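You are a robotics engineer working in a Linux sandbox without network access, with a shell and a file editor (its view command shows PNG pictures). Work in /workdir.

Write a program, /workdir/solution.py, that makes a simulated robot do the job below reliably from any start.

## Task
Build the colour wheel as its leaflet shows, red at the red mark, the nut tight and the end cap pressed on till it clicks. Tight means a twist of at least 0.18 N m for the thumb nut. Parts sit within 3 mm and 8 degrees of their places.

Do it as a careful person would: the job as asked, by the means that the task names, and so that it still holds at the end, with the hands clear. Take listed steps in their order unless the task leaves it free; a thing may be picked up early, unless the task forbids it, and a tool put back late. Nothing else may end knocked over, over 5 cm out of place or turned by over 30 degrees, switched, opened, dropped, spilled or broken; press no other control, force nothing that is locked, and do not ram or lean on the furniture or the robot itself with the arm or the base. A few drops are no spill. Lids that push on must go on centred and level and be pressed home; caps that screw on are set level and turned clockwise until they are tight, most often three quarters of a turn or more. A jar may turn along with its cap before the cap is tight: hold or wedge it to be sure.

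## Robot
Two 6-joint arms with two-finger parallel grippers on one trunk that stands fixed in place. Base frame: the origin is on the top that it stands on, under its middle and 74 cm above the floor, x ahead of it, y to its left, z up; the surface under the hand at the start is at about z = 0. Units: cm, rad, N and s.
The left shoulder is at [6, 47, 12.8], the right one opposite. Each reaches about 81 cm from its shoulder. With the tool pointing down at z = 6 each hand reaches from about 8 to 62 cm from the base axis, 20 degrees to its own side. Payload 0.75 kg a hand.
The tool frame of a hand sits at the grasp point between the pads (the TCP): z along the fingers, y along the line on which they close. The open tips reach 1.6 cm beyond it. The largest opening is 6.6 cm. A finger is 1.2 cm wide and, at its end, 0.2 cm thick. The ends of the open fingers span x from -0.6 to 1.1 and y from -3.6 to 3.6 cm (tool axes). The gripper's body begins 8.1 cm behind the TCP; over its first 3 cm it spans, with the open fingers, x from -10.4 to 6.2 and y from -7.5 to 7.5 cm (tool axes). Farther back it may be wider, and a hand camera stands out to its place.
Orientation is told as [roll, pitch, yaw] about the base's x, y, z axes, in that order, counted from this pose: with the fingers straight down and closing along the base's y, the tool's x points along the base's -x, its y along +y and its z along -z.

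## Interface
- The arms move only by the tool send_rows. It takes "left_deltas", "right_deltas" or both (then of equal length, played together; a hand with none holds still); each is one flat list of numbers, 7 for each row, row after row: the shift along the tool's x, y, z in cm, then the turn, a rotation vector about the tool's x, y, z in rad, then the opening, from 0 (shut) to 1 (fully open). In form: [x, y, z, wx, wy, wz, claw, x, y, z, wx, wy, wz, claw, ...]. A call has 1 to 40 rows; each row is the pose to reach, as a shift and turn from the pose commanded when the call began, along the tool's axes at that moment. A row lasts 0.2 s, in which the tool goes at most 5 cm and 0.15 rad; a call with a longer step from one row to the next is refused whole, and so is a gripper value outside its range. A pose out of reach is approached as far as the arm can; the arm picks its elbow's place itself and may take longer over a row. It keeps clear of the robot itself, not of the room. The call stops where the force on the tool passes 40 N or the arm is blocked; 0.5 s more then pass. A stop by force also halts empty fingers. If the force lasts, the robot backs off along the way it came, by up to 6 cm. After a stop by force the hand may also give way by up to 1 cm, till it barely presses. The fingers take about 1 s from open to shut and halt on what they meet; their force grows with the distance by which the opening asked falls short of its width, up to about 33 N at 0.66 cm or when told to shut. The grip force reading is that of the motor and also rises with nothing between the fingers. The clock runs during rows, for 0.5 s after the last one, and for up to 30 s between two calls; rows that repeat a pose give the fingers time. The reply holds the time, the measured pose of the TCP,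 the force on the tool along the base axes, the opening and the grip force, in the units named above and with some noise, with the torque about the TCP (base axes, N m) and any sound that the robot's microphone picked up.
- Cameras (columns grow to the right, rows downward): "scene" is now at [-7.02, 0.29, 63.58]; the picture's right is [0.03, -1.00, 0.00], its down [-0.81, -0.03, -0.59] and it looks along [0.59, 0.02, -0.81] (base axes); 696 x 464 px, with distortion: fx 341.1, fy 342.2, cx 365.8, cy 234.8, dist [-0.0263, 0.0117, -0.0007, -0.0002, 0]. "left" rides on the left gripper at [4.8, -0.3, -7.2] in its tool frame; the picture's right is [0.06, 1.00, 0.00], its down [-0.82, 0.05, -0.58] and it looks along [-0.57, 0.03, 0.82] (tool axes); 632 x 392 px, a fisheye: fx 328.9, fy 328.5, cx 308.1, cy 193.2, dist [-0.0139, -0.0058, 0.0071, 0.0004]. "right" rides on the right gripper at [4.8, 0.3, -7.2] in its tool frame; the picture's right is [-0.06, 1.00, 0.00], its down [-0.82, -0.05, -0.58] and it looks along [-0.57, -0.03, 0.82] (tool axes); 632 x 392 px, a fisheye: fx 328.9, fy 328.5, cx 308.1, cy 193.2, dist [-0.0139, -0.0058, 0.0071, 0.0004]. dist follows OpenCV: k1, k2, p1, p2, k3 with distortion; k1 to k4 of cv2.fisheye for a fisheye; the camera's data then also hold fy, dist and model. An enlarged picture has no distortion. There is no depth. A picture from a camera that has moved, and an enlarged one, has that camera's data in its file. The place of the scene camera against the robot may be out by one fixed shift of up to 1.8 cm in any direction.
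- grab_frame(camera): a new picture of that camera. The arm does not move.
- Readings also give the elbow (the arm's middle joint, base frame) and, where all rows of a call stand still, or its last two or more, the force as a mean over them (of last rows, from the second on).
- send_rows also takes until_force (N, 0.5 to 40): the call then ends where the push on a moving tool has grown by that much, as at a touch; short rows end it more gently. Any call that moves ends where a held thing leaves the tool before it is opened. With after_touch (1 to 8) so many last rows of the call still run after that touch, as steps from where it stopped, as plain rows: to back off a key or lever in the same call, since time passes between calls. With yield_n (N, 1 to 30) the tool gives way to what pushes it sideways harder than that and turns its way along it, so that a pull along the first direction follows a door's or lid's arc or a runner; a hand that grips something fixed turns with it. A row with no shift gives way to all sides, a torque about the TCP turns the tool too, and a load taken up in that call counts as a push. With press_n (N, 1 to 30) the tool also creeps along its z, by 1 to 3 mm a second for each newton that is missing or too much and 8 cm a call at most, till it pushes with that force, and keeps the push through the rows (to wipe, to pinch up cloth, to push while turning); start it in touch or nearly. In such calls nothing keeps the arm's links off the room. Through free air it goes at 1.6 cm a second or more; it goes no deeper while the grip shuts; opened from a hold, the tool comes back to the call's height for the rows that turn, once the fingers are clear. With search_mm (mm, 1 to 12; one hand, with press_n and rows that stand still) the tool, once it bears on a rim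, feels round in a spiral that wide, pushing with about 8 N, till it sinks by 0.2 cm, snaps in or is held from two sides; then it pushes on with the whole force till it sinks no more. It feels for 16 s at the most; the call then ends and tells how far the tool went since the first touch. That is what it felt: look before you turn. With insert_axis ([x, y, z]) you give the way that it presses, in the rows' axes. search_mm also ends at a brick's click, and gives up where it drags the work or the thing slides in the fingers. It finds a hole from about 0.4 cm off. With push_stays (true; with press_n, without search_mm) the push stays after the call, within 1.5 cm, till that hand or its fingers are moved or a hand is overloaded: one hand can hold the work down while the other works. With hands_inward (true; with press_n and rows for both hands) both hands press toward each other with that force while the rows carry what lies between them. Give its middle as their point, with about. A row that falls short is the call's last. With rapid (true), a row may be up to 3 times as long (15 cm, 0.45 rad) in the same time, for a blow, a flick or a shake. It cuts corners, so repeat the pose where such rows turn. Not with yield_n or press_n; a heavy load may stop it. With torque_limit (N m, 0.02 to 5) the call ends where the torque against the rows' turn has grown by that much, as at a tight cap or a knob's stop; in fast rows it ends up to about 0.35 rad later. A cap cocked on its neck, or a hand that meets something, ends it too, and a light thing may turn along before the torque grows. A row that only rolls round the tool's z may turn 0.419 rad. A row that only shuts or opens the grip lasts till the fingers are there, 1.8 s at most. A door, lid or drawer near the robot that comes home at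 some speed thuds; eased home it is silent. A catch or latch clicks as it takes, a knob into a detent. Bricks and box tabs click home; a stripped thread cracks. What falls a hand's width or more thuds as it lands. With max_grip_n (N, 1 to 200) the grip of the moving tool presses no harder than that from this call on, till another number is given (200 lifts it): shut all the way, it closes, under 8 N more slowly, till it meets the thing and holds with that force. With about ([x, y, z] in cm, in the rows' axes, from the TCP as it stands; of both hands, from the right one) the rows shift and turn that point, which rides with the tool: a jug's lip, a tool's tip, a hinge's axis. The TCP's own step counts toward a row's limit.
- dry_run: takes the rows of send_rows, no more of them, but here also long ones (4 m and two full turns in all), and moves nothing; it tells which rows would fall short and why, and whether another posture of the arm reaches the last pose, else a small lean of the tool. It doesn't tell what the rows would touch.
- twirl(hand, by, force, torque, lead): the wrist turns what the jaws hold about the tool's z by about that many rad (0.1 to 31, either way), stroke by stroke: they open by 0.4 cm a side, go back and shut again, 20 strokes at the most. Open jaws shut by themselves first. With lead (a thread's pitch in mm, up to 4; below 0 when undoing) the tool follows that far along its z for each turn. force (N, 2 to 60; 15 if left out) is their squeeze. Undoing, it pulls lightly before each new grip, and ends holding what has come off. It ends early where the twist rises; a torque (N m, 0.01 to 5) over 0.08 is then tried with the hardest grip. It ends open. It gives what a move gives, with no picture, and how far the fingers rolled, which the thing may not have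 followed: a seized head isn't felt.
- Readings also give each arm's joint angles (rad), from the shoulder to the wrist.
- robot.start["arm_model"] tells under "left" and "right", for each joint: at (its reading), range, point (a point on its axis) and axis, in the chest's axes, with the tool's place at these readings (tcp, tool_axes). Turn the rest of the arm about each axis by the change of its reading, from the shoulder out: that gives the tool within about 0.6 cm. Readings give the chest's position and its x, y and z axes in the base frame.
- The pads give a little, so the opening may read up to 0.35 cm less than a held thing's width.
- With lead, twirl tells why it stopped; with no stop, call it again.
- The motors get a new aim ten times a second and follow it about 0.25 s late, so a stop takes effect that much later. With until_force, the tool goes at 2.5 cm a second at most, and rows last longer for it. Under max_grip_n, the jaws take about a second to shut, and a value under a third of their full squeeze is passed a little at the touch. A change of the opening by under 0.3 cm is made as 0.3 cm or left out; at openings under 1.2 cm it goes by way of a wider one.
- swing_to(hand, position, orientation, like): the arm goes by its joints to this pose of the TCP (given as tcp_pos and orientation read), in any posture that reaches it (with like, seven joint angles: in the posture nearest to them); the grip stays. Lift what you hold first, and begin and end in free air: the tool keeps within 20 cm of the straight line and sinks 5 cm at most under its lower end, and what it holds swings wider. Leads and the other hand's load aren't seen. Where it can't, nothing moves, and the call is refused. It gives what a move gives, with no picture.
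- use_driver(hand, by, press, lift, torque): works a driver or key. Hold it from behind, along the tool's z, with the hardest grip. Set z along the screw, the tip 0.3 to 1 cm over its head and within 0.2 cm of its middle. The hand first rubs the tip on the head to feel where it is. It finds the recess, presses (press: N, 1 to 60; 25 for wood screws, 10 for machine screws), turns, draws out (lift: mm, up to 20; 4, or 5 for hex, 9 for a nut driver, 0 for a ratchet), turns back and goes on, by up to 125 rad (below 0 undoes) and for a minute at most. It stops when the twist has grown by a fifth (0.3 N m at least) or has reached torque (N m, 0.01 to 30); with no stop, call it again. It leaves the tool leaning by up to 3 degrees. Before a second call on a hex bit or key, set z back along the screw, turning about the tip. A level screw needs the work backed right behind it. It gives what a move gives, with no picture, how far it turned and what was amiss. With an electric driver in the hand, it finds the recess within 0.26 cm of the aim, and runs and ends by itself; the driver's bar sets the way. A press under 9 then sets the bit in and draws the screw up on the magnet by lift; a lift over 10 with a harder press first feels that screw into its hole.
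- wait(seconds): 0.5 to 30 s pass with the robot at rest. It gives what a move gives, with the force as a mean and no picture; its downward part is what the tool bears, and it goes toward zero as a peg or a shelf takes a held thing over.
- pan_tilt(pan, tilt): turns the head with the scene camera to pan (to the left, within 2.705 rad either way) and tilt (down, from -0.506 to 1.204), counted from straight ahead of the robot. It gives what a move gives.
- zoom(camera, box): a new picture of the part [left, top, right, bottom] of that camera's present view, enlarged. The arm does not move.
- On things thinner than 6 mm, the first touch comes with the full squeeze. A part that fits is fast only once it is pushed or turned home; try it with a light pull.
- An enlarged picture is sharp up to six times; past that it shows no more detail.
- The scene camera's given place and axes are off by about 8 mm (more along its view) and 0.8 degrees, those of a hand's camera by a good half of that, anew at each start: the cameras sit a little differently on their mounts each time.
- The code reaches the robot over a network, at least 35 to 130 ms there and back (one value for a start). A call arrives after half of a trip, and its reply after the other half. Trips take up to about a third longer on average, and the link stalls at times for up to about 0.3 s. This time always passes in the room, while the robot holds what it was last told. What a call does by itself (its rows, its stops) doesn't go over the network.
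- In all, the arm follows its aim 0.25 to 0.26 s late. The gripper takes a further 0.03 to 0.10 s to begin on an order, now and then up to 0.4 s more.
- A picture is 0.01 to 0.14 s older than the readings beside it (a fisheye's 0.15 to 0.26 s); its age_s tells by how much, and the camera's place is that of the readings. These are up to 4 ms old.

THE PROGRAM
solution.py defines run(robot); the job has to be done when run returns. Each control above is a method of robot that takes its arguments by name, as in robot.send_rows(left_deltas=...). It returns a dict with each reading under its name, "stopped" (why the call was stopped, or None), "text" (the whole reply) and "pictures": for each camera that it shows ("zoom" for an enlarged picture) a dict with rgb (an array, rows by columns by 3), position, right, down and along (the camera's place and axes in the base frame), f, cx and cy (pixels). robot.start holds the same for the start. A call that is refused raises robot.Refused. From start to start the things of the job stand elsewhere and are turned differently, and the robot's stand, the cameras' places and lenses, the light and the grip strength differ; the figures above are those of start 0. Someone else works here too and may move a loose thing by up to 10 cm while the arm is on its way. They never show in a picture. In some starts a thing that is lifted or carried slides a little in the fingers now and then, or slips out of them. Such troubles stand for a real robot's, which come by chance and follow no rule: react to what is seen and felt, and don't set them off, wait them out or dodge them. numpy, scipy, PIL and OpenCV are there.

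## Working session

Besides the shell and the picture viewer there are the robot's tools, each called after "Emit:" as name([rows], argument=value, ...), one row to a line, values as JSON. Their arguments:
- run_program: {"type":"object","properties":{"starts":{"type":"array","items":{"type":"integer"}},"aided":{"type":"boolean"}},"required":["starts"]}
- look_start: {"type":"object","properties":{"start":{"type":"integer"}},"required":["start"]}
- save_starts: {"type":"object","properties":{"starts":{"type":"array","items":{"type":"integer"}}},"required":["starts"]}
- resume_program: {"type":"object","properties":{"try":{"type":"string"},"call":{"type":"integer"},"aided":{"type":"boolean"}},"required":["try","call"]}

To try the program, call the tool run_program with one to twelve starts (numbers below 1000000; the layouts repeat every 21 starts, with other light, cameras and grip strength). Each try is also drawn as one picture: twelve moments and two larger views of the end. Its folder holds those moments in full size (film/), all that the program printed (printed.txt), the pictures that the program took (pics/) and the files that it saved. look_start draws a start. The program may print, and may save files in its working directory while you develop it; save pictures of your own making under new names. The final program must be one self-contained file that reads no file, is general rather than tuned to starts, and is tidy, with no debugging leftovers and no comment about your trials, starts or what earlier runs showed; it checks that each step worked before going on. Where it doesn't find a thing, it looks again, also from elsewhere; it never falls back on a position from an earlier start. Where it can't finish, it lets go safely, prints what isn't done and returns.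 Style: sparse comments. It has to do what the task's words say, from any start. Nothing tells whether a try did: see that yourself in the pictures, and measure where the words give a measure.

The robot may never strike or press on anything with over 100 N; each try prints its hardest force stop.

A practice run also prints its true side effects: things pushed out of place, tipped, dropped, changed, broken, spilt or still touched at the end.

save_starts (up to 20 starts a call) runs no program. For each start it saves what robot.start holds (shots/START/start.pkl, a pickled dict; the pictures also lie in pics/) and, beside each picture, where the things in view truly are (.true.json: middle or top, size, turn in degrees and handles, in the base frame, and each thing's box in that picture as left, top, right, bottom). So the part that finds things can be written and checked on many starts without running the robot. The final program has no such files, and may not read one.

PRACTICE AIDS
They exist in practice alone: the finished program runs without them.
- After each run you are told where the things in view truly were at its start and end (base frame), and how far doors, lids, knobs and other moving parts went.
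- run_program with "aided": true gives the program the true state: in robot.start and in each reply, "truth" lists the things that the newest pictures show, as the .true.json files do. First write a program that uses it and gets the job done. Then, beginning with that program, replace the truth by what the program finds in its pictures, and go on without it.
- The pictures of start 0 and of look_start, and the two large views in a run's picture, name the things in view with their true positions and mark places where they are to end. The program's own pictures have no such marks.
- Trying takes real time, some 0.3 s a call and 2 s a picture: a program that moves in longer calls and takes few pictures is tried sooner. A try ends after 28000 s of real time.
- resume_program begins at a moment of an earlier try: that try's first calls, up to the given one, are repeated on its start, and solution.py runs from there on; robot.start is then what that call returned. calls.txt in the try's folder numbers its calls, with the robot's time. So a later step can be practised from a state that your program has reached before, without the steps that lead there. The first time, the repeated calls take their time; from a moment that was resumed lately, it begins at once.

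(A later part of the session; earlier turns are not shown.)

```bash
cd /workdir/dev && cat src/c_view.py src/d_find.py src/d_table.py
```

```text
# ---------------------------------------------------------------- pictures

HIDDEN = 250.0


class View:
    """A picture with its lens, and a map of what covers what."""

    def __init__(self, picture):
        self.image = picture["rgb"].astype(np.float32)
        self.size = np.array(self.image.shape[1::-1])
        self.f = np.array([picture["f"], picture.get("fy", picture["f"])])
        self.centre = np.array([picture["cx"], picture["cy"]])
        self.model, self.k = picture.get("model"), picture.get("dist")
        self.stated = frame([picture["right"], picture["down"], picture["along"]], picture["position"])
        self.levels = np.zeros(self.image.shape[:2], np.float32)
        self.shadow = 0.6 if self.model == "fisheye" else 0.2

    def project(self, points):
        xy, z, k = points[..., :2], points[..., 2:], self.k
        if self.model == "fisheye":
            r = norm(xy, axis=-1, keepdims=True) + 1e-9
            t = np.minimum(np.arctan2(r, z), 1.5)
            xy = xy / r * t * np.polyval([k[3], k[2], k[1], k[0], 1], t * t)
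        else:
            xy = np.clip(xy / np.maximum(z, 0.1), -20, 20)
            if self.model:
                r2 = np.minimum((xy * xy).sum(-1, keepdims=True), 3)
                p = np.array([k[3], k[2]])
                xy = xy * (np.polyval([k[4], k[1], k[0], 1], r2) + 2 * (xy @ p)[..., None]) + r2 * p
        return xy * self.f + self.centre

    def normals(self, T, points, tangents):
        uv = self.project(apply(T, points))
        along = self.project(apply(T, points + 0.01 * tangents)) - uv
        return uv, along[:, ::-1] * (1, -1) / (norm(along, axis=1, keepdims=True) + 1e-12)

    def sample(self, uv):
        return cv2.remap(self.image, uv.astype(np.float32), None, cv2.INTER_LINEAR, borderMode=cv2.BORDER_REPLICATE)

    @staticmethod
    def level_at(levels, uv):
        return cv2.remap(levels, uv.astype(np.float32), None, cv2.INTER_NEAREST, borderValue=HIDDEN)

    def paint(self, levels, points, level, margin=0):
        corners = np.rint(self.project(points) * 8).astype(np.int32)
        cv2.fillPoly(levels, [corners], level, shift=3)
        if margin:
            cv2.polylines(levels, [corners], True, level, 2 * margin, shift=3)

    def cover(self, shape, T, level, levels=None, margin=0):
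        levels = self.levels if levels is None else levels
        for z in np.linspace(shape.foot, shape.height, int(4 + 20 * shape.height / shape.size ** 1.5)):
            self.paint(levels, apply(T, shape.outline + (0, 0, z)), level - 0.5, margin)
        self.paint(levels, apply(T, shape.outline + (0, 0, shape.height)), level)

    def cover_fingers(self, tool, width):
        for side in (-1, 1):
            hull = self.project(apply(tool, finger_hull(side, width)))
            for a, b in zip(hull, hull[1:]):
                corners = cv2.convexHull(np.rint(np.vstack([a, b])).astype(np.int32))
                cv2.fillPoly(self.levels, [corners], HIDDEN)
                cv2.polylines(self.levels, [corners], True, HIDDEN, int(self.f[0] / 70))

    def top_view(self, T, centre, half, z, scale):
        """The plane at height z around centre, x along the rows and y along the columns."""
        x, y = (np.arange(-h, h + 1e-6, scale) + c for c, h in zip(centre, half))
        grid = np.stack(np.broadcast_arrays(x[:, None], y[None], z), -1)
        uv = self.project(apply(T, grid))
        return grid, self.sample(uv), self.level_at(self.levels, uv) == 0

    def responses(self, T, rows, span, levels):
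        """How much each edge shows at each half pixel across it."""
        uv, normal = self.normals(T, rows[:, :3], rows[:, 3:6])
        across = uv[:, None] + np.arange(-span - 4, span + 4.1, 0.5)[:, None] * normal[:, None]
        along = normal[:, None, ::-1] * (1, -1)
        strip = sum(self.sample(across + k * along) for k in (-1, 0, 1))
        strip /= strip.mean((1, 2), keepdims=True) + 60

        def at(k):
            return strip[:, 8 + k:strip.shape[1] - 8 + k]

        def dip(half, inner):
            floor = sum(at(k) for k in range(-inner, inner + 1)) / (2 * inner + 1)
            return 2 * (np.minimum(at(half), at(-half)) - floor).min(-1)

        kind = rows[:, 6:7]
        response = np.where(kind == STEP, norm(at(2) - at(-2), axis=-1), np.where(kind == LINE, dip(6, 1), dip(8, 4)))
        hidden = self.level_at(levels, across) > rows[:, 7:8]
        hidden = maximum_filter1d(hidden, 7, axis=1)[:, 8:-8]
        return uv, normal, np.where(hidden, 0, np.maximum(response, 0)), ~hidden[:, 2 * span]

    def jacobian(self, T, rows, uv, normal):
        shifted = [self.project(apply(T @ pose(*e), rows[:, :3])) for e in np.eye(6) * 1e-4]
        return ((np.array(shifted) - uv) * normal).sum(-1).T / 1e-4

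    def fit(self, T, model, sigma, spans, faint=0.05):
        """Refines the pose T of a model in the camera's frame; sigma tells how far off it may be.

        Wide spans are searched at random, narrow ones by least squares. Returns the pose,
        the share of the visible edges that were found, and their number.
        """
        prior, sure = T, np.diag(1 / np.square(sigma))
        random = np.random.default_rng(0)
        for span in spans:
            rows, levels = model(T)
            uv, normal, response, visible = self.responses(T, rows, span, levels)
            if visible.sum() < 10:
                return T, 0.0, 0
            J = self.jacobian(T, rows, uv, normal)
            away = unpose(inv(prior) @ T)
            step = np.zeros(6)
            if span > 6:
                score = np.clip(response / (4 * faint), 0, 1) * rows[:, 8:9]
                spread = np.linalg.cholesky(inv(J[visible].T @ J[visible] * 9 / span ** 2 / visible.sum() + sure))
                for scale in (0.7, 0.45, 0.3, 0.18, 0.1):
                    blur = max(1.0, span * scale * 0.3)
                    soft = gaussian_filter1d(maximum_filter1d(score, int(2 * blur) | 1, axis=1), blur, axis=1)
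                    tries = step + random.normal(size=(600, 6)) @ spread.T * scale
                    column = np.clip(np.rint((tries @ J.T + span) * 2).astype(int), 0, 4 * span)
                    total = soft[np.arange(len(J)), column].sum(1) - 0.5 * (np.square(tries + away) @ sure).sum(1)
                    step = tries[np.argsort(-total)[:6]].mean(0)
            else:
                offsets = np.arange(-span, span + 0.1, 0.5)
                peaks = np.where(response[:, 1:-1] >= np.maximum(response[:, 2:], response[:, :-2]), response[:, 1:-1], 0)
                j = 1 + np.argmax(peaks * np.exp(-0.5 * (offsets[1:-1] / span) ** 2), 1)
                i = np.arange(len(J))
                a, b, c = response[i, j - 1], response[i, j], response[i, j + 1]
                found = offsets[j] + np.clip(0.25 * (a - c) / np.minimum(a - 2 * b + c, -1e-6), -0.3, 0.3)
                strength = np.clip((peaks[i, j - 1] - faint) / (2 * faint), 0, 1) * visible * (np.minimum(a, c) > 0)
                for _ in range(6):
                    w = rows[:, 8] * strength / (1 + ((found - J @ step) * 5 / span) ** 2)
                    step = np.linalg.solve(J.T @ (J * w[:, None]) + sure, J.T @ (w * found) - sure @ away)
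            T = T @ pose(*step)
        good = ((strength > 0) & (abs(found - J @ step) < 1.0)).sum()
        return T, good / visible.sum(), good

    def fit_shape(self, shape, T, sigma, spans):
        def model(T):
            levels = np.zeros_like(self.levels)
            self.paint(levels, apply(T, shape.outline + (0, 0, shape.height)), 1.0)
            levels = cv2.erode(levels, np.ones((5, 5), np.uint8))
            return shape.edges(self, T), np.maximum(levels, self.levels)
        return self.fit(T, model, sigma, spans, shape.faint)

    def fit_wheel(self, T, placed, sigma, spans):
        def model(T):
            levels, rows = np.zeros_like(self.levels), [PRINT]
            for shape, seat in sorted(placed, key=lambda item: item[0].height + item[1][2, 3]):
                level = 10 * (shape.height + seat[2, 3])
                self.cover(shape, T @ seat, level, levels)
                if len(shape.holes) == 2:
                    rows.append(moved(seat, shape.edges(self, T @ seat, level, 0.3)[::2]))
            self.cover(POST, T, 10 * POST_TOP, levels)
            return np.vstack(rows), np.maximum(levels, self.levels)
        return self.fit(T, model, sigma, spans)


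# ---------------------------------------------------------------- finding things

def find_wheel(view, guess, reach, fitted=()):
    """The pose of the wheel in the camera's frame, sought by its pale rim within reach of a guess."""
    scale = 0.25
    grid, top, seen = view.top_view(guess, (0, 0), (reach + 14, reach + 14), 0, scale)
    pale = np.log(top[..., 2] + 10)
    pale[~seen] = pale[seen].mean()
    r = np.hypot(*np.mgrid[-52:53, -52:53]) * scale
    face, around = (r < RIM) & (r > (9.6 if fitted else -1)), (r > RIM) & (r < 13)
    score = cv2.matchTemplate(pale, (face / face.sum() - around / around.sum()).astype(np.float32), cv2.TM_CCORR)
    i, j = np.unravel_index(score.argmax(), score.shape)
    angles = np.arange(180) * PI / 90

    def marked(T):
        """For each turn of the wheel, how much of the red mark shows where it belongs, or may be hidden there."""
        uv = view.project(apply(T, polar(np.linspace(9.4, 10.8, 6)[:, None], angles)))
        rim = view.sample(uv)
        red = tones(rim, np.median(rim[2:4], (0, 1)))[..., 1] > 0.6
        red = np.maximum(red, 0.35 * (view.level_at(view.levels, uv) > 0))
        return uniform_filter1d(np.minimum(2 * red.mean(0), 1), 21, mode="wrap")

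    def refine(T):
        T, share, count = view.fit_wheel(T, fitted, (1, 1, 1, 0.05, 0.05, 0.08), (30, 15, 8, 4, 3, 2))
        as_guessed = abs(yaw_of(inv(guess) @ T)) < 0.2
        fits.append((share * count * (0.5 + marked(T)[0]) * (1.3 if as_guessed else 1), T, share))
        return T

    fits = []
    for turn in (0, 0.3, -0.3):
        T = refine(guess @ pose(*grid[i + 52, j + 52], rz=turn))
        refine(T @ pose(rz=angles[marked(T).argmax()]))
        _, T, share = max(fits, key=first)
        if share > 0.7:
            break
    return T, share


def tones(rgb, white):
    """Log lightness, redness and blueness against the wheel's bare face."""
    c = np.log((rgb + 8) / (white + 8))
    return np.stack([c.mean(-1), c[..., 0] - c[..., 1], c[..., 2] - c[..., 1]], -1)


def likeness(tone, part, shadow):
    """1 where a tone fits a part's colour, which a shadow may darken by the given amount."""
    colour, leeway = part.colour, 2 if part.shape is HUB else 1
    light = tone[..., 0] - colour[0]
    light = np.where(light < 0, np.minimum(light + shadow, 0), light * (0.4 if part.shape is COLLAR else 1))
    hue = np.array(colour[1:])
    strength = np.clip(tone[..., 1:] @ hue / (hue @ hue), 0.7, 1.2)
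    off = norm(tone[..., 1:] - strength[..., None] * hue, axis=-1)
    return np.exp(-0.5 * ((light / (0.22 + 0.3 * norm(hue))) ** 2 + (off / (0.09 + 0.08 * norm(hue))) ** 2) / leeway ** 2)


def stencils(shape, yaw, scale):
    """Filters that score a shape's face against its surroundings, and its holes."""
    half = int((shape.size + 0.9) / scale)
    face, holes = np.zeros((2, 2 * half + 1, 2 * half + 1), np.uint8)

    def cells(points):
        return np.rint((apply(pose(rz=yaw), points)[:, 1::-1] / scale + half) * 8).astype(np.int32)

    cv2.fillPoly(face, [cells(shape.outline)], 1, shift=3)
    for hole in shape.holes:
        cv2.circle(holes, cells(hole[None])[0].tolist(), int(6.4 * shape.bore / scale), 1, -1, shift=3)
    around = cv2.distanceTransform(1 - face, cv2.DIST_L2, 3) * scale
    band = (around > 0.1) & (around < 0.8)
    face = cv2.erode(face, np.ones((3, 3), np.uint8)) > cv2.dilate(holes, np.ones((3, 3), np.uint8))
    face, band, holes = (np.float32(cells / max(cells.sum(), 1)) for cells in (face, band, holes))
    return face - 0.6 * band, holes - 2 * face


def bare_face(view, T):
    uv = view.project(apply(T, polar(np.array([[6.3], [8.5], [10]]), np.arange(60) * PI / 30)))
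    return np.median(view.sample(uv)[view.level_at(view.levels, uv) == 0], 0)


def candidates(view, part, centre, half, foot, scale, count):
    """Likely flat poses of a part around centre, with their scores, the best first."""
    shape = part.shape
    z = foot + (CAP_TOP / 2 if shape is CAP else shape.height)
    grid, top, seen = view.top_view(inv(view.pose), centre, np.add(half, shape.size + 1), z, scale / 2)
    grid, seen, top = grid[::2, ::2], seen[::2, ::2], cv2.GaussianBlur(top, (0, 0), 1.0)[::2, ::2]
    tone = tones(top, view.white).astype(np.float32)
    like = (likeness(tone, part, view.shadow) * seen).astype(np.float32)
    plug = cv2.getStructuringElement(cv2.MORPH_ELLIPSE, (int(1.3 / scale) | 1,) * 2)
    dark = np.clip(cv2.morphologyEx(tone[..., 0].copy(), cv2.MORPH_BLACKHAT, plug) / 0.7, 0, 1)
    dark *= cv2.morphologyEx(like, cv2.MORPH_CLOSE, plug)
    by_face, by_holes = (0.1, 1.0) if shape is HUB else (0.8, 0.9 if shape.bore else 0)  # the hub has the colour of the board
    best, best_yaw = np.full(like.shape, -1.0), np.zeros(like.shape)
    for yaw in np.arange(0, max(shape.spin, 0.01), 4 * scale / shape.size) if like.max() > 0.3 else []:
        face, holes = stencils(shape, yaw, scale)
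        score = by_face * cv2.filter2D(like, -1, face) + by_holes * cv2.filter2D(dark, -1, holes)
        best_yaw[score > best] = yaw
        best = np.maximum(best, score)
    best[(abs(grid[..., :2] - centre) > half).any(-1)] = -1
    found = []
    while len(found) < count and best.max() > 0.15:
        i = np.unravel_index(best.argmax(), best.shape)
        found.append((best[i], pose(*grid[i][:2], foot, rz=best_yaw[i])))
        best[norm(grid - grid[i], axis=-1) < 2] = -1
    return found


def colour_match(view, part, T):
    """How well the top face of a part that lies at T in the camera's frame shows its colour."""
    shape = part.shape
    uv = view.project(apply(T, np.multiply.outer((0.68, 0.85), shape.outline) + (0, 0, shape.height)))
    seen = view.level_at(view.levels, uv) == 0
    return likeness(tones(view.sample(uv), view.white), part, view.shadow)[seen].sum() / max(seen.sum(), seen.size / 2)


def measure(view, part, guess, sigma):
    """Refines a rough pose of a part. Returns how well it fits, and the pose."""
    span = int(np.clip(view.f[0] / norm((guess - view.pose)[:3, 3]) * (0.8 + sigma), 7, 30))
    spans = [s for s in (span, span // 2) if s > 6] + [5, 3, 2]
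    T, share, _ = view.fit_shape(part.shape, inv(view.pose) @ guess, (0.4, 0.4, 0.1 + 2 * sigma, sigma, sigma, 0.12), spans)
    return share * colour_match(view, part, T) ** 0.5, view.pose @ T


def rests(view, shape, flat, table):
    """Ways in which a shape may rest, with their uncertainty, if its top shows where it would at a flat pose."""
    eye, top = view.pose[:3, 3], apply(flat, (0, 0, shape.height))
    low, high, slope = table.support(shape, flat)
    ways = [(foot, 0) for foot in np.linspace(low, high, 2 * max(1, round(high - low)) + 1)[1::2]]
    ways += [(low + 0.5 * (high - low), steep) for steep in (1, 1.7) if high > low]
    for foot, steep in ways:
        centre = eye + (top - eye) * (foot + shape.height - eye[2]) / (top[2] - eye[2])
        tilt = pose(*centre, *np.clip(steep * np.cross(slope, (0, 0, 1)), -0.7, 0.7))
        yield tilt @ pose(z=-shape.height, rz=yaw_of(flat)), 0.2 if high > low else 0.02


def locate(views, part, table, guess=None):
    """The best fitting pose of a part in any of some (view, centre, half size, height), and how well it fits."""
    coarse = min(0.4, part.shape.width / 8)
    rough = [(score, view, T) for view, centre, half, foot in views
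             for score, T in candidates(view, part, centre, half, foot, coarse, 5)]
    rough.sort(key=lambda item: -item[0])
    fits = [(0.0, None)] + [measure(view, part, guess, 0.02 + tilt_of(guess) / 2) for view, *_ in views if guess is not None]
    for rank, (score, view, T) in enumerate(rough[:12]):
        if max(map(first, fits)) < (0.9 if rank < 5 and score > 0.6 * rough[0][0] else 0.55):
            for _, T in candidates(view, part, T[:2, 3], (1, 1), T[2, 3], coarse / 2.5, 1):
                for flip in (0, PI) if part.shape.spin > PI else (0,):
                    fits += [measure(view, part, *rest) for rest in rests(view, part.shape, T @ pose(rz=flip), table)]
    return max(fits, key=first)
# ---------------------------------------------------------------- the table

class Table:
    """What stands where, as a map of heights."""
    CELL, CORNER, SIZE = 0.25, np.array([-60.0, -90.0]), (480, 720)

    def __init__(self, view, base, shoulders):
        grid, top, seen = view.top_view(inv(view.pose), (0, 0), (30, 60), BOARD, 0.25)
        tone = tones(cv2.GaussianBlur(top, (0, 0), 1), view.white)
        wood = (tone[..., 1] - tone[..., 2] > 0.22) & (tone[..., 1] > 0.05) & (tone[..., 2] < -0.1) & seen
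        wood = cv2.morphologyEx(wood.astype(np.uint8), cv2.MORPH_OPEN, np.ones((5, 5), np.uint8))
        wood[norm(grid[..., :2], axis=-1) < RIM + 1] = 1
        labels = cv2.connectedComponents(wood)[1]
        wood = labels == labels[120, 240]
        local = apply(inv(base), grid[wood])
        spans = []
        for axis in (0, 1):
            counts, bins = np.histogram(local[:, axis], np.arange(-100, 100, 0.5))
            full = np.flatnonzero(counts > 0.5 * np.percentile(counts[counts > 0], 70))
            spans.append((bins[full[0]], bins[full[-1] + 1]))
        (near, far), (right, left) = self.spans = spans
        cells = np.stack(np.indices(self.SIZE), -1) * self.CELL + self.CORNER
        x, y, _ = np.moveaxis(apply(inv(base), np.dstack([cells, np.zeros(self.SIZE)])), -1, 0)
        self.floor = self.surface = np.where((x > near) & (y > right) & (y < left), BOARD, TABLE).astype(np.float32)
        leaflets = np.where(x > far, BOARD + 1.25 * (x - far), TABLE)
        walls = np.where(np.hypot(x, y) < 4, 80, np.where(abs(y) > 58, 12, TABLE))
        self.robot = [(FOOT, base)] + [(shape, base @ pose(*at[:2])) for at in shoulders for shape in (MOUNT, SHOULDER)]
        self.fixed = np.maximum.reduce([self.floor, leaflets, walls]).astype(np.float32)

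    def at(self, heights, points):
        cells = np.clip(np.rint((points[..., :2] - self.CORNER) / self.CELL).astype(int), 0, np.subtract(self.SIZE, 1))
        return heights[cells[..., 0], cells[..., 1]]

    def support(self, shape, T):
        """The lowest and the highest at which a shape may rest there, and the slope of the ground."""
        around = apply(T, 1.15 * shape.outline)
        under = self.at(self.surface, around)
        core = self.at(self.surface, apply(T, polar(min(shape.size, 1.2), np.arange(8) * PI / 4)))
        slope = np.linalg.lstsq(around - around.mean(0), under - under.mean(), rcond=1e-3)[0] * (1, 1, 0)
        if under.max() > BOARD + 0.1:
            return min(under.min(), 0.0), under.max(), slope
        return core.min() if core.min() == under.max() else under.min(), under.max(), slope

    def heights(self, things, margin, ground=None):
        """The map with some (shape, pose) on it, everything widened by a margin."""
        heights = (self.fixed if ground is None else ground).copy()
        for top, shape, T in sorted(((apply(T, shape.outline)[:, 2].max() + shape.height, shape, T)
                                     for shape, T in things), key=first):
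            cells = (apply(T, shape.outline)[:, :2] - self.CORNER) / self.CELL
            cv2.fillPoly(heights, [np.rint(cells[:, ::-1]).astype(np.int32)], float(top))
        width = 2 * round(margin / self.CELL) + 1
        return cv2.dilate(heights, cv2.getStructuringElement(cv2.MORPH_ELLIPSE, (width, width)))

    def clearance(self, heights, points):
        return (points[..., 2] - self.at(heights, points)).min(-1)
```

```bash
cd /workdir/dev && cat src/e_arm.py src/g_run.py
```

```text
# ---------------------------------------------------------------- arms

JOINTS = [0, 1, 3, 4, 5, 6]
WAIST, ROLL = 1.31, 2.85
STIFFNESS = np.array([280, 280, 280, 60, 60, 30])
SAG = np.array([0, -0.005, -0.028, 0, 0, 0])


class Arm:
    """One arm, steered by its joints so that their offsets, sag and friction can be allowed for."""

    def __init__(self, robot, side):
        self.robot, self.side = robot, side
        start = robot.start
        model, chest = start["arm_model"][side], frame(start["chest axes"], start["chest position"])
        self.zero, self.range = np.take(model["at"], JOINTS), np.take(model["range"], JOINTS, 0)
        self.points = apply(chest, np.take(model["point"], JOINTS, 0))
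        self.axes = np.take(model["axis"], JOINTS, 0) @ chest[:3, :3].T
        self.axes /= norm(self.axes, axis=1, keepdims=True)
        self.twists = np.zeros((6, 4, 4))
        self.twists[:, :3, :3] = np.cross(np.eye(3), self.axes[:, None])
        self.twists[:, :3, 3] = np.cross(self.points, self.axes)
        self.tool_at_zero = chest @ frame(model["tool_axes"], model["tcp"])
        self.shoulder, elbow, wrist = self.points[[1, 2, 4]]
        self.wrist, self.mirror = apply(inv(self.tool_at_zero), wrist), -np.sign(self.shoulder[1])
        self.stretch = norm(elbow - self.shoulder) + norm(wrist - elbow)
        self.q, self.slack, self.claw, self.snapped = self.zero, np.zeros(6), 1.0, False
        self.read(start)
        self.stated_mount = inv(self.forward(self.q)) @ View(start["pictures"][side]).stated
        self.base, self.offsets, self.mount = np.eye(4), np.zeros(6), self.stated_mount
        self.white, self.setbacks = None, []

    def chain(self, q):
        turn = (q - self.zero)[:, None, None]
        links = np.eye(4) + np.sin(turn) * self.twists + (1 - np.cos(turn)) * (self.twists @ self.twists)
        return np.array(list(itertools.accumulate(links, np.matmul)))

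    def forward(self, q):
        return self.chain(q)[-1] @ self.tool_at_zero

    def jacobian(self, q):
        chain = self.chain(q)
        T = chain[-1] @ self.tool_at_zero
        axes = (chain[:, :3, :3] @ self.axes[..., None])[..., 0]
        points = (chain[:, :3, :3] @ self.points[..., None])[..., 0] + chain[:, :3, 3]
        return T, np.c_[np.cross(axes, T[:3, 3] - points), axes].T

    def inverse(self, goal, q):
        for _ in range(20):
            T, J = self.jacobian(q)
            error = np.r_[goal[:3, 3] - T[:3, 3], cv2.Rodrigues(goal[:3, :3] @ T[:3, :3].T)[0].ravel()]
            step = np.linalg.solve(J, error)
            q = q + step / max(1, 2 * abs(step).max())
            if abs(step).max() < 1e-4:
                break
        return q

    def tool_at(self, q):
        return self.base @ self.forward(q + self.offsets)

    @property
    def tool(self):
        return self.tool_at(self.q)

    def posture(self, T):
        """For poses of the tool: spare reach, the waist's turn toward the trunk, wrist pitch and wrist roll."""
        T = inv(self.base) @ T
        wrist = T[..., :3, :3] @ self.wrist + T[..., :3, 3] - self.shoulder
        distance, heading = norm(wrist, axis=-1), np.arctan2(wrist[..., 1], wrist[..., 0])
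        rise = np.arcsin(wrist[..., 2] / distance) - np.arccos(np.minimum(distance / self.stretch, 1))
        forearm, y, z = polar(np.cos(rise), heading, np.sin(rise)), T[..., :3, 1], T[..., :3, 2]
        hinge = np.cross(forearm, z)
        roll = self.mirror * np.arctan2((np.cross(hinge, y) * z).sum(-1), (hinge * y).sum(-1)) - self.offsets[5]
        return self.stretch - distance, self.mirror * heading, np.arccos((forearm * z).sum(-1)), roll

    def strain(self, T):
        """How near the arm is to its limits, and to poses where it has failed; infinite beyond its limits."""
        spare, waist, pitch, roll = self.posture(T)
        rooms = np.array([(spare - 0.6) / 5, (WAIST - waist) * 10, (self.range[4, 1] - 0.08 - pitch) * 10,
                          (self.range[5, 1] - 0.08 - abs(roll)) * 3])
        strain = np.where((rooms > 0).all(0), (1 / (0.18 + abs(rooms))).sum(0), np.inf)
        return strain + sum(weight * np.maximum(0, 1 - apart(T, failed) / 2) for failed, weight in self.setbacks)

    def berth(self, T, width):
        """For poses of the tool: how far the hand is from where the robot would halt it before its own mount."""
        points = np.vstack([PALM, *(finger_hull(side, width)[[0, 4, 8, 11, 23]].reshape(-1, 3) for side in (-1, 1))])
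        points = apply(inv(self.base) @ T, points) - self.shoulder * (1, 1, 0)
        return norm(points - np.clip(points, (-10, -2.9, -10), (4.6, 2.9, 6.2)), axis=-1).min(-1) - 7.15

    def joints(self, T):
        """The joint readings at which the tool truly is at T, or None if it can't get there."""
        spare, waist, pitch, roll = self.posture(T)
        if spare < 0.25 or waist > WAIST + 0.025:
            return None
        q = self.inverse(inv(self.base) @ T, np.array([waist, 0.2, 1.3, 0, pitch, roll])) - self.offsets
        return q if (q > self.range[:, 0] + 0.01).all() and (q < self.range[:, 1] - 0.01).all() else None

    def need(self, T):
        q = self.joints(T)
        if q is None:
            raise Trouble(f"the {self.side} hand can't reach its goal")
        return q

    def read(self, reply):
        T = pose(*reply[self.side + "_tcp_pos"])
        T[:3, :3] = Rotation.from_euler("xyz", reply[self.side + "_orientation"]).as_matrix()
        self.q = self.inverse(T @ DOWN, np.take(reply[self.side + "_joint angles"], JOINTS))
        self.width, self.squeeze, self.reply = reply[self.side + "_width"], reply[self.side + "_grip_force"], reply
        self.snapped |= any(sound in str(reply.get("heard")) for sound in ("snap", "click"))

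    def friction(self, q):
        """How far the command has to lead each joint before it moves."""
        reach = norm(self.forward(q)[:2, 3] - self.shoulder[:2])
        return np.array([3.5, 1.5 + 0.21 * reach, 8, 3, 3, 4]) / 1000

    def rows(self, path):
        """The rows for a list of joint positions, with the last one and the lead of its command."""
        origin, rows, last, lead = inv(self.forward(self.q + SAG + self.slack)), [], self.q, self.slack
        row = np.zeros(6)
        for q in path:
            turning = abs(q - last) > 3e-4
            lead, last = np.where(turning, self.friction(q) * np.sign(q - last), lead), np.where(turning, q, last)
            turn, row = row[3:], unpose(origin @ self.forward(last + SAG + lead))
            if norm(row[3:] - turn) > PI:
                row[3:] *= 1 - 2 * PI / norm(row[3:])
            rows += [*row, self.claw]
        return {self.side + "_deltas": [float(x) for x in rows]}, last, lead

    def send(self, path, free=True, **options):
        """Plays a list of joint positions. With free, nothing but friction holds the arm back."""
        for begin in range(0, len(path), 40):
            before = self.q
            rows, last, lead = self.rows(path[begin:begin + 40])
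            self.read(self.robot.send_rows(**rows, **options))
            if self.reply["stopped"] or "out of reach" in self.reply["text"]:
                self.slack = -SAG
                if "left the tool" in self.reply["text"]:
                    raise Trouble(f"a part slipped out of the {self.side} hand")
                return False
            self.slack, band = last + lead - self.q, self.friction(self.q)
            if free:
                moved = (abs(self.q - before) > 1.5e-3) & (last != before)
                self.slack = np.where(moved, band * np.sign(lead), np.clip(self.slack, -band, band))
        return True

    def route(self, goals, pace=1.0):
        """Joint positions on the way through some poses."""
        path, last = [], self.q
        for q in map(self.need, goals):
            way = self.jacobian((q + last) / 2)[1] @ (q - last)
            count = int(max(norm(way[:3]) / 2.6, norm(way[3:]) / 0.1, abs(q - last).max() / 0.1) / pace + 1 + 1 / pace)
            share = np.linspace(0, 1, count + 1)[1:, None]
            path += [*(last + (q - last) * (share - 0.04 * np.sin(2 * PI * share))), q]
            last = q
        return path

    def allows(self, *goals):
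        """Whether the arm keeps clear of the robot itself on the way through some poses."""
        return "short" not in self.robot.dry_run(**self.rows(self.route(goals, 3)[:40])[0])["text"]

    def swing(self, *goals):
        if not self.send(self.route(goals)):
            raise Trouble(f"the {self.side} hand was stopped on its way")

    def glide(self, goal, stride=0.5, free=True, **options):
        """Goes to a pose in a straight line."""
        start = self.tool
        way = unpose(inv(start) @ goal)
        count = int(max(norm(way[:3]) / stride, norm(way[3:]) / 0.08)) + 1
        path = [self.need(start @ pose(*way * k / count)) for k in range(1, count + 1)]
        return self.send(path + path[-1:], free, **options)

    def miss(self, goal, point=(0, 0, 0)):
        return apply(goal, point) - apply(self.tool, point)

    def settle(self, goal, across, height, point=(0, 0, 0), tries=5):
        """Brings a point of the tool close to its goal, at last with the wrist, which sticks least."""
        for _ in range(tries):
            miss, turn = self.miss(goal, point), unpose(inv(self.tool) @ goal)[3:]
            note("  miss", miss, np.degrees(turn))
            coarse = abs(miss[2]) > height or norm(turn) > 0.02 or norm(miss[:2]) > 0.3
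            if not coarse and norm(miss[:2]) < across:
                return True
            step = self.need(goal) - self.q
            if norm(miss) > 1.5 or norm(turn) > 0.07:
                self.glide(goal)
                continue
            if coarse:
                step[abs(step) < 1.2e-3] = 0
            else:
                J = np.array([apply(self.tool_at(self.q + e * 1e-4), point) - apply(self.tool, point)
                              for e in np.eye(6)[3:5]]).T / 1e-4
                step = np.r_[0, 0, 0, np.linalg.solve(J[:2], miss[:2]), step[5] * (abs(step[5]) > 4e-3)]
            self.send([self.q + step] * 3)
        return False

    def rise(self, height):
        """Goes straight up, as far as the arm can."""
        goals = [raised(self.tool, z) for z in np.arange(height, 0.2, -0.5)]
        goal = next((T for T in goals if self.joints(T) is not None), self.tool)
        for _ in range(4):
            if self.miss(goal)[2] > 0.6:
                self.glide(goal, 0.8)

    def bear(self, force):
        """Pushes straight down with about that force, without leaning the tool."""
        step = self.jacobian(self.q)[1][2] / 100 / STIFFNESS * -force
        self.send([self.q + step * share for share in (0.25, 0.5, 0.75, 1, 1, 1)], False)

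    def ease(self):
        self.bear(0.5)

    def search(self, force, width):
        """Feels for a hole in a spiral; True if the held thing sank into it."""
        down = -(self.base @ self.forward(self.q + SAG + self.slack))[2, :3]
        if not self.send([self.q] * 2, False, press_n=force, search_mm=width, insert_axis=[float(x) for x in down]):
            return True
        rows = [float(x) for k in range(1, 8) for x in (*0.2 * k * down, 0, 0, 0, self.claw)]
        self.read(self.robot.send_rows(**{self.side + "_deltas": rows}, until_force=1))  # a stop resets the command
        self.slack = -SAG
        return False

    @property
    def rolled(self):
        return self.mirror * self.q[5]

    def roll(self, to, step, **options):
        """Turns the wrist alone, to an angle counted clockwise from its middle. False if it was stopped."""
        whole = np.clip(to, -ROLL, ROLL) - self.rolled
        for by in [whole / 2] * 2 if abs(whole) > 3 else [whole]:
            turns = [*np.linspace(0, by, int(abs(by) / step) + 2)[1:], by, by]
            rows = [x for turn in turns for x in (0, 0, 0, 0, 0, float(turn), self.claw)]
            self.read(self.robot.send_rows(**{self.side + "_deltas": rows}, **options))
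            if self.reply["stopped"]:
                self.slack = -SAG
                return False
        return True

    @property
    def twist(self):
        return self.reply[self.side + "_wrist_torque"][2]

    def jaws(self, width):
        self.claw = float(np.clip(width / FULL_OPEN, 0, 1))
        self.send([self.q] * 2, False)

    def look(self):
        """A picture from the hand's camera, with the fingers masked."""
        time.sleep(0.3)  # the picture is older than the readings
        view = View(self.robot.grab_frame(camera=self.side)["pictures"][self.side])
        view.mount = self.mount @ inv(self.forward(self.q) @ self.stated_mount) @ view.stated
        view.pose, view.white = self.tool @ view.mount, self.white
        view.cover_fingers(inv(view.mount), self.width)
        return view

    def calibrate(self, sightings, fingers=None):
        """Fits the base, the joints' offsets and the camera's mount to sightings of the wheel."""
        def unpack(x):
            return pose(*x[:6]) @ base, x[6:12], pose(*x[12:]) @ self.stated_mount

        def errors(x):
            base, offsets, mount = unpack(x)
            seen = [unpose(base @ self.forward(q + offsets) @ mount @ T) / (0.04, 0.04, 0.05, 0.002, 0.002, 0.002)
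                    for q, T in sightings]
            prior = np.r_[x[3:5] / 0.005, offsets / (0.005, 0.007, 0.007, 0.04, 0.03, 0.03), x[12:15] / 0.6, x[15:] / 0.007]
            if fingers is not None:
                prior = np.r_[prior, (mount[:3, 3] - fingers) / 0.03]
            return np.r_[np.ravel(seen), prior]

        base = pose(*self.base[:3, 3], rz=yaw_of(self.base))
        fit = least_squares(errors, np.zeros(18), loss="soft_l1", f_scale=2, x_scale="jac")
        self.base, self.offsets, self.mount = unpack(fit.x)
        return np.abs(fit.fun[:6 * len(sightings)]).reshape(-1, 6).max(1)
def run(robot):
    builder = Builder(robot)
    try:
        builder.prepare()
        for part in builder.parts:
            builder.assemble(part)
            print(f"Fitted: {part.name}")
        builder.park(builder.active)
    except builder.setback as trouble:
        print(f"Giving up: {trouble}")
        builder.withdraw()
    missing = [part.name for part in builder.parts if part not in builder.placed]
    print("Not done: " + ", ".join(missing) if missing
          else f"Done: the nut held a twist of {builder.twist:.2f} N m and the end cap clicked.")
```

```bash
cd /workdir/dev && sed -n 1,400p src/f_build.py
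```

```text
# ---------------------------------------------------------------- the job

RELAY, CRUISE, THREAD, TWIST = 7, 3.3, 6.2, 0.18
OVER_POST = POST_TOP + TIP + 1
NUT_GRIP, NUT_BEAR = 2.0, 6


class Builder:
    def __init__(self, robot):
        self.robot, self.setback = robot, (Trouble, robot.Refused, np.linalg.LinAlgError)
        self.arms = [Arm(robot, side) for side in ("right", "left")]
        self.parts, self.placed = leaflet(), []
        self.wheel, self.wheel_lost = np.eye(4), False
        self.lens = self.base = self.white = self.table = None
        self.active = self.held = self.grip = self.hold = self.aim = self.twist = None

    # -------- looking

    def overview(self):
        view = View(self.robot.grab_frame(camera="scene")["pictures"]["scene"])
        self.lens = view
        if self.base is not None:
            view.pose, view.white = self.base @ view.stated, self.white
        return view

    def close_up(self, centre, half):
        """An enlarged scene picture of a patch of the table."""
        corners = [(centre[0] + sx * half[0], centre[1] + sy * half[1], BOARD) for sx in (-1, 1) for sy in (-1, 1)]
        uv = np.clip(self.lens.project(apply(inv(self.base @ self.lens.stated), corners)), 0, self.lens.size - 1)
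        view = View(self.robot.zoom(camera="scene", box=[int(x) for x in (*uv.min(0), *uv.max(0))])["pictures"]["zoom"])
        view.pose, view.white = self.base @ view.stated, self.white
        return view

    def set_frame(self):
        """Finds the bare wheel and ties the working frame to it. Returns a picture of the table."""
        self.base, self.wheel = None, np.eye(4)
        for pan, tilt in ((0, 1.08), (0.3, 1.0), (-0.3, 1.0)):
            self.robot.pan_tilt(pan=pan, tilt=tilt)
            view = self.overview()
            T, share = find_wheel(view, inv(view.stated) @ pose(33, 0, -TABLE), 15)
            if share > 0.5:
                break
        else:
            raise Trouble("the wheel's base was not found")
        self.base = inv(view.stated @ T)
        near = self.close_up((0, 0), (13, 13))
        T, _, _ = near.fit_wheel(inv(near.pose), [], (1, 1, 1, 0.05, 0.05, 0.05), (8, 4, 3, 2))
        self.base, self.white = inv(near.stated @ T), bare_face(near, T)
        view.pose, view.white = self.base @ view.stated, self.white
        for arm in self.arms:
            arm.base = self.base
        return view

    def follow_wheel(self):
        """Looks for the wheel from the head. True if it has been moved."""
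        view = self.overview()
        T, share = find_wheel(view, inv(view.pose) @ self.wheel, 13, self.fitted())
        note("follow", unpose(view.pose @ T), share)
        if share < 0.4:
            raise Trouble("the wheel's base was not found")
        found = pose(*(view.pose @ T)[:2, 3], rz=yaw_of(view.pose @ T))
        moved, self.wheel_lost = apart(found, self.wheel, 2) > 0.7, False
        if moved:
            self.wheel = found
        return moved

    def find(self, views, part, enough, guess=None):
        blocks = [(shape, self.wheel @ seat) for shape, seat in self.fitted() if shape.spin > PI]
        self.table.surface = self.table.heights([(WHEEL, self.wheel), *blocks], 0, self.table.floor)
        fit, T = locate(views, part, self.table, guess)
        note("found", part.name, fit, None if T is None else unpose(T))
        return T if fit > enough else None

    def survey(self, parts, views):
        """Looks for parts on the table, where nothing else is known to be."""
        def mask(shape, T):
            for view, *_ in views:
                view.cover(shape, inv(view.pose) @ T, HIDDEN, margin=2)

        for shape, T in self.things():
            mask(shape, T)
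        for part in parts:
            for T in part.missed:
                if sum(apart(T, other, 2) < 3 for other in part.missed) > 1:
                    mask(part.shape, T)
            part.lies = self.find(views, part, 0.35)
            if part.lies is not None:
                mask(part.shape, part.lies)

    def whole_table(self):
        return [(self.close_up((x, y), (18, 21)), (x, y), (14, 17), BOARD) for x in (-18, 9) for y in (-31, 2, 35)]

    def calibrate(self, arm):
        """Looks at the wheel from several sides to learn how the arm and its camera really sit."""
        x, y, _ = apply(arm.base, arm.shoulder)
        sightings, fingers = [], []
        for side, distance, height, turn, lean, roll in ((0, 11, 15, 0, 0, 0), (-0.7, 9, 12, -1.3, 0.1, 0.2),
                                                         (0.7, 9, 12, 1.3, 0.1, -0.2), (0, 7, 12, 0, 0.25, 0),
                                                         (0, 19, 7, 0, 0.05, 0), (0, 12, 11, 0, -0.25, 0)):
            toward = pose(rz=np.arctan2(y, x))
            goal = toward @ pose(*polar(distance, side, height), rz=turn + PI) @ pose(rx=roll, ry=-lean) @ DOWN
            while arm.posture(goal)[0] < 1:
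                goal[:3, 3] += 0.5 * toward[:3, 0]
            arm.swing(goal)
            view = arm.look()
            if sightings:
                T, share, _ = view.fit_wheel(inv(view.pose), [], (1, 1, 1, 0.05, 0.05, 0.05), (40, 20, 10, 5, 3, 2))
            if not sightings or share < 0.6:
                T, share = find_wheel(view, inv(view.pose), 7)
            if share < 0.5:
                continue
            if not sightings:
                arm.base, arm.white = inv(view.pose @ T) @ arm.base, bare_face(view, T)
            sightings.append((arm.q, inv(arm.mount) @ view.mount @ T))
            errors = arm.calibrate(sightings)
            if len(sightings) > 3:
                rows = finger_edges(arm.width)
                T, share, _ = view.fit(inv(view.mount), lambda T: (rows, 0 * view.levels),
                                       (0.15, 0.15, 0.15, 1e-4, 1e-4, 1e-4), (14, 7, 4, 2), faint=0.1)
                if share > 0.7:
                    fingers.append(inv(T)[:3, 3])
        if len(sightings) < 4:
            raise Trouble(f"the {arm.side} hand's camera did not find the wheel")
        errors = arm.calibrate(sightings, np.median(fingers, 0) if fingers else None)
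        note("calib", arm.side, errors, unpose(inv(arm.base)), np.degrees(arm.offsets), unpose(arm.mount @ inv(arm.stated_mount)), len(fingers))

    def sight_wheel(self, view, *new):
        guess = inv(view.pose) @ self.wheel
        for spread, spans in ((0.2, (10, 5, 3, 2)), (1.0, (45, 22, 11, 5, 3, 2))):
            sigma = (spread, spread, 0.15, 0.004, 0.004, spread / 10)
            T, share, count = view.fit_wheel(guess, self.fitted(*new), sigma, spans)
            note("wheel", unpose(view.pose @ T), share, count)
            if share > 0.5 and count > 40:
                self.wheel = view.pose @ T
                return
        self.wheel_lost = True
        raise Trouble("the wheel's base is not where it was")

    def sight_on_wheel(self, view, part):
        """The pose of a part if a picture shows it at its seat or on the post, else None."""
        shape, wheel, levels = part.shape, inv(view.pose) @ self.wheel, np.zeros_like(view.levels)
        for other in sorted(self.placed, key=lambda other: other.top):
            if other is not part and other.top >= part.top:
                view.cover(other.shape, wheel @ other.seat, 1 + 10 * (other.top - part.top), levels)
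        if shape is not CAP:
            view.cover(disc(POST_RADIUS, POST_TOP, foot=part.top), wheel, 100, levels, margin=2)
        view.levels = np.maximum(view.levels, levels)
        guesses, sigma = [part.seat], (0.15, 0.15, 0.2, 0.03, 0.03, 0.08)
        if shape in (NUT, CAP):
            guesses, sigma = [part.seat, raised(part.seat, 0.6)], (0.3 if shape is NUT else 0.1,) * 2 + (0.3, 0.02, 0.02, 0.02)
        elif shape is POINTER:
            guesses = [part.seat @ pose(rz=turn) for turn in sorted(np.arange(-7, 8) * 0.21, key=abs)]
        best = 0.4, None
        for guess in guesses:
            T, share, _ = view.fit_shape(shape, wheel @ guess, sigma, (24, 12, 6, 3, 2))
            note("on wheel", part.name, unpose(inv(wheel @ part.seat) @ T), share, colour_match(view, part, T))
            best = max(best, (share * colour_match(view, part, T) ** 0.5, view.pose @ T), key=first)
            if best[0] > 0.75:
                break
        return best[1]

    def on_post(self, T):
        x, y, z = (inv(self.wheel) @ T)[:3, 3]
        return np.hypot(x, y) < 0.8 and z < POST_TOP - 0.2

    def arrived(self, part):
        """Whether a part was last seen at its seat or, if it needs more than setting down, on the post."""
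        if part.lies is None or part.shape in (NUT, CAP):
            return part.lies is not None and self.on_post(part.lies)
        seat = self.wheel @ part.seat
        off = unpose(inv(seat) @ nearest_turn(part.shape, part.lies, seat))
        return norm(off[:2]) < 0.3 and abs(off[2]) < 0.55 and norm(off[3:]) < 0.11

    # -------- getting about

    def fitted(self, *new):
        return [(part.shape, part.seat) for part in (*self.placed, *new)]

    def things(self, without=None):
        things = [(WHEEL, self.wheel), (POST, self.wheel)] + [(shape, self.wheel @ seat) for shape, seat in self.fitted()]
        things += self.table.robot
        return things + [(part.shape, part.lies) for part in self.parts if part.lies is not None and part is not without]

    def obstacles(self, without, margins=(0.25, 1.0)):
        return [self.table.heights(self.things(without), margin) for margin in margins]

    def park(self, arm):
        goal = arm.base @ pose(28, arm.shoulder[1], 24) @ DOWN
        if self.active is arm:
            self.travel(arm, goal)
        else:
            arm.swing(goal)

    def use(self, arm):
        if self.active not in (None, arm):
            self.park(self.active)
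        self.active = arm

    def go_over(self, place, z):
        """Brings the handier arm upright over a place, with open jaws."""
        grip, heights = grips(NUT)[0], self.obstacles(None)
        place = pose(*place[:2], z - grip.tool[2, 3])[None]
        ways = [(*self.effort(arm, grip, place, 0.5, heights), arm) for arm in self.arms]
        _, turned, arm = min(ways, key=lambda way: way[0][0] - 0.5 * (way[2] is self.active))
        self.use(arm)
        arm.claw, self.aim = 1.0, turned[0] @ grip.tool
        self.travel(arm, self.aim)
        return arm

    def waypoints(self, arm, goal):
        """Joint positions: the present one, the goal's, and others over them and round the wheel."""
        start, middle = arm.tool, arm.tool_at((arm.q + arm.need(goal)) / 2)
        stops = []
        for end, rise, pull in itertools.product((start, goal), (0, 1.5, 3, 5, 8, 11), (0, 4)):
            inward = apply(arm.base, arm.shoulder)[:2] - end[:2, 3]
            stops += [pose(*inward * pull / norm(inward), rise) @ end] * (rise + pull > 0)
        for T, (radius, z), angle in itertools.product((middle, goal), ((8, 8), (14, 7.5)), np.arange(8) * PI / 4):
            stops.append(frame(T[:3, :3].T, apply(self.wheel, polar(radius, angle, z))))
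        return [arm.q, arm.need(goal)] + [q for q in map(arm.joints, stops) if q is not None]

    def travel(self, arm, goal):
        """Takes the hand, with what it holds, to a goal by a short way that leaves room."""
        points = [BODY] + [finger_hull(side, width)[::2].reshape(-1, 3)
                           for side in (-1, 1) for width in (arm.width, arm.width if self.held else FULL_OPEN)]
        if self.held:
            points += [apply(self.hold, share * self.held.shape.outline) for share in (0.5, 1)]
        points, joints = np.vstack(points), self.waypoints(arm, goal)
        margins = (0, 0.5, 1, 1.5, 2)
        maps = list(zip(margins, self.obstacles(self.held, margins)))
        stops = np.array([arm.tool_at(q) for q in joints])

        def room(poses):
            cloud = apply(poses, points)
            return np.max([np.minimum(margin, self.table.clearance(heights, cloud)) for margin, heights in maps], 0)

        def risk(a, b):
            count = int(1.5 * apart(stops[a], stops[b])) + 2
            poses = np.array([arm.tool_at(q) for q in np.linspace(joints[a], joints[b], count)])
            away = apart(poses[:, None], stops[:2], 2)
            lack = np.minimum((at_ends + 0.3 * away).min(1), 2) - room(poses)
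            low = np.minimum(CRUISE - apply(poses, points)[..., 2].min(1), away.min(1) - 1.5)
            return 40 * max(lack.max() - 0.2, 0) ** 2 + 20 * max(lack.max() - 0.2, 0) + 5 * max(low.max(), 0)

        at_ends, checked = room(stops[:2]), {}
        cost = apart(stops[:, None], stops) + 2
        for _ in range(8):
            while True:
                before, way = dijkstra(cost, indices=0, return_predecessors=True)[1], [1]
                while way[0]:
                    way.insert(0, before[way[0]])
                legs = list(zip(way, way[1:]))
                if all(leg in checked for leg in legs):
                    break
                for leg in set(legs) - set(checked):
                    checked[leg] = risk(*leg)
                    cost[leg] += checked[leg]
            note("way", [int(i) for i in way], [round(checked[leg]) for leg in legs], len(checked))
            if max(checked[leg] for leg in legs) > 110:
                break
            if arm.allows(*stops[way[1:]]):
                return arm.swing(*stops[way[1:]])
            cost[way[:-1], way[1:]] += 25
        raise Trouble(f"the {arm.side} hand has no free way")

    # -------- planning

    def effort(self, arm, grip, places, rise, heights, fingers=True):
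        """How awkward it is to hold a shape at each of some places and to lift it, and its best turn there."""
        turned = places[:, None] @ grip.turns
        T = turned @ grip.tool
        cost = (arm.strain(T) + arm.strain(raised(T, rise))) / 2
        T = T[cost < np.inf]
        room, berth = self.table.clearance(heights[1], apply(T, BODY)), arm.berth(T, grip.opening)
        extra = np.where((room > 0.3) & (berth > -0.8), 2 / (0.2 + abs(room)) + 3 * np.maximum(0, 2 - berth) ** 2, np.inf)
        if fingers:
            tips = np.vstack([finger_hull(side, grip.opening)[:12:2].reshape(-1, 3) for side in (-1, 1)])
            extra += 20 * np.maximum(0, -self.table.clearance(heights[0], apply(T, tips)))
        cost[cost < np.inf] += extra
        return cost.min(1), turned[np.arange(len(places)), cost.argmin(1)]

    def plans(self, part):
        """Ways to go on with a part, the easiest first: to its seat, to a free spot, or with a push."""
        shape, heights = part.shape, self.obstacles(part)
        over = shape.height + 1 if shape.spin > PI else POST_TOP + 1 - part.seat[2, 3]
        ways = list(itertools.product(self.arms, grips(shape)))
        puts = {way: self.effort(*way, (self.wheel @ part.seat)[None], over, heights, False)
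                for way in ways if not way[1].rough}
        puts = {way: (put + way[1].unfit, target) for way, (put, target) in puts.items()}
        takes = {way: self.effort(*way, part.lies[None], 4, heights) for way in puts}
        found = [(way[1].cost + takes[way][0][0] + put[0], *way, takes[way][1][0], inv(self.wheel) @ target[0], self.fit)
                 for way, (put, target) in puts.items()]
        if min(plan[0] for plan in found) > 14:
            takes = {way: self.effort(*way, part.lies[None], 4, heights) for way in ways}
            easiest = sorted(ways, key=lambda way: way[1].cost + takes[way][0][0])[:10]
            spots = self.spots(shape, heights[1])
            stops = {way: self.effort(*way, spots, 4, heights) for way in {*easiest, *puts}}
            onward = np.min([way[1].cost + stops[way][0] + put for way, (put, _) in puts.items()], 0)
            onward = RELAY + np.minimum(onward, RELAY + np.min(
                [way[1].cost + stops[way][0] + (stops[way][0] + onward).min() for way in puts], 0))
            for way in easiest:
                total = way[1].cost + takes[way][0][0] + stops[way][0] + onward
                found.append((total.min(), *way, takes[way][1][0], stops[way][1][total.argmin()], self.set_down))
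            if min(plan[0] for plan in found) > onward.min() + 14 and not self.on_post(part.lies):
                found += [(cost + onward.min() + RELAY, *rest) for cost, *rest in self.shoves(part, ways, heights)]
        return sorted((plan for plan in found if plan[0] < np.inf), key=first)

    def shoves(self, part, ways, heights):
        """Plans that shove a part to where it is easier to take, allowing for a turn that is not foreseen."""
        shape, lies = part.shape, part.lies
        results = np.array([[lies @ pushes[0].result @ pose(rz=a) for a in (0, -0.25, 0.25)] for pushes in strokes(shape)])
        later = np.min([way[1].cost + self.effort(*way, results.reshape(-1, 4, 4), 4, heights)[0] for way in ways], 0)
        later, results = np.minimum(later, 45).reshape(-1, 3).mean(1), results[:, 0]
        later += 0.7 * (norm((results - self.wheel)[:, :2, 3], axis=1) - norm((lies - self.wheel)[:2, 3]))
        later += 20 * np.maximum(0, -0.3 - self.table.clearance(heights[0], apply(results, shape.outline)))
        for arm, (pushes, result, onward) in itertools.product(self.arms, zip(strokes(shape), results, later)):
            tools = np.array([push.tool for push in pushes])
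            costs = np.max([self.effort(arm, BARE_HAND, at @ tools, 4, heights)[0] for at in (lies, lies @ pushes[0].shift)], 0)
            costs += [push.cost for push in pushes]
            yield costs.min() + onward, arm, pushes[costs.argmin()], lies, result, None

    def spots(self, shape, heights):
        """Poses in which a shape would lie flat and free."""
        centres = np.array(list(itertools.product(np.arange(-20, 12, 2.0), np.arange(-26, 32, 3.0), [0])))
        under = self.table.at(heights, centres[:, None] + polar(
            np.linspace(0, shape.size - 0.3, 5)[:, None], np.arange(24) * PI / 12).reshape(-1, 3))
        centres[:, 2] = self.table.at(self.table.floor, centres)
        return np.array([pose(*centre, rz=yaw) for centre in centres[(under == centres[:, 2:]).all(1)]
                         for yaw in np.arange(0, max(shape.spin, 0.01), PI / 8)])

    def choose(self, part):
        """The easiest plan that the arm can begin without meeting the robot itself."""
        for _ in range(12):
            plans = self.plans(part)
            if not plans:
                break
            cost, arm, grip, source, target, then = plans[0]
            self.use(arm)
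            arm.claw, self.aim = 1.0, source @ grip.tool
            if arm.berth(self.aim, FULL_OPEN) < 2:
                arm.jaws(grip.opening)
            if arm.allows(raised(self.aim, 4), self.aim):
                note("plan", part.name, cost, arm.side, unpose(grip.tool @ DOWN), unpose(source), unpose(target), then and then.__name__, arm.berth(self.aim, grip.opening))
                return grip, source, target, then
            note("refused", unpose(grip.tool @ DOWN), arm.side, arm.berth(self.aim, grip.opening))
            arm.setbacks.append((self.aim, 30))
        part.missed.append(part.lies)
        part.lies = None
        raise Trouble(f"no hand can bring the {part.name} to its place")

    # -------- picking up

    def approach(self, part, grip, source):
        """Looks at a part from ever nearer and lowers the fingers beside it. False if the plan has to be made anew."""
        arm, shape = self.active, part.shape
        self.travel(arm, raised(source @ grip.tool, 4))
        view = arm.look()
        foot = BOARD if norm((source - self.wheel)[:2, 3]) > RIM + 2 else source[2, 3]
        part.lies = (self.sight_on_wheel(view, part) if self.on_post(source)
                     else self.find([(view, source[:2, 3], (3, 3), foot)], part, 0.48, source))
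        if part.lies is None:
            part.missed.append(source)
            raise Trouble(f"the {part.name} is not where it was")
        part.lies = nearest_turn(shape, part.lies, source)
        goal = part.lies @ grip.tool
        if self.arrived(part) or apart(source, part.lies) > 3 or any(arm.joints(raised(goal, z)) is None for z in (0, 3)):
            return False
        if arm.berth(goal, arm.width) < 2 and not arm.allows(goal):
            return False
        if not arm.glide(raised(goal, shape.depth + 0.8), 1.0):
            raise Trouble(f"the hand was stopped over the {part.name}")
        view = arm.look()
        T, share, _ = view.fit_shape(shape, inv(view.pose) @ part.lies, (0.2, 0.2, 0.08, 0.02, 0.02, 0.04), (12, 6, 3, 2))
        note("close", unpose(view.pose @ T), share, colour_match(view, part, T))
        if share * colour_match(view, part, T) ** 0.5 < 0.35:
            raise Trouble(f"the {part.name} was lost from sight")
        part.lies = nearest_turn(shape, view.pose @ T, source)
        arm.jaws(grip.opening)
        self.reach_down(part, part.lies @ grip.tool)
        return True

    def reach_down(self, part, goal):
        arm = self.active
        arm.settle(raised(goal, part.shape.depth + 0.6), 0.15, 0.4, tries=2)
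        arm.glide(raised(goal, 0.25), 0.4)
        for _ in range(3):
            if 0.06 < -arm.miss(goal)[2] < 0.9 or arm.miss(goal)[2] > 0.25:
                arm.glide(goal)
        note("at grip", unpose(inv(goal) @ arm.tool))
        if abs(arm.miss(goal)[2]) > 0.35:
            raise Trouble(f"the fingers did not get down beside the {part.name}")

    def shove(self, part, push, source):
        arm = self.active
        arm.jaws(0)
        self.travel(arm, raised(source @ push.tool, 3))
        self.reach_down(part, source @ push.tool)
        arm.glide(source @ push.shift @ push.tool, 0.3)
        arm.glide(source @ pose(*0.8 * push.shift[:3, 3]) @ push.tool)
        arm.rise(3)
```

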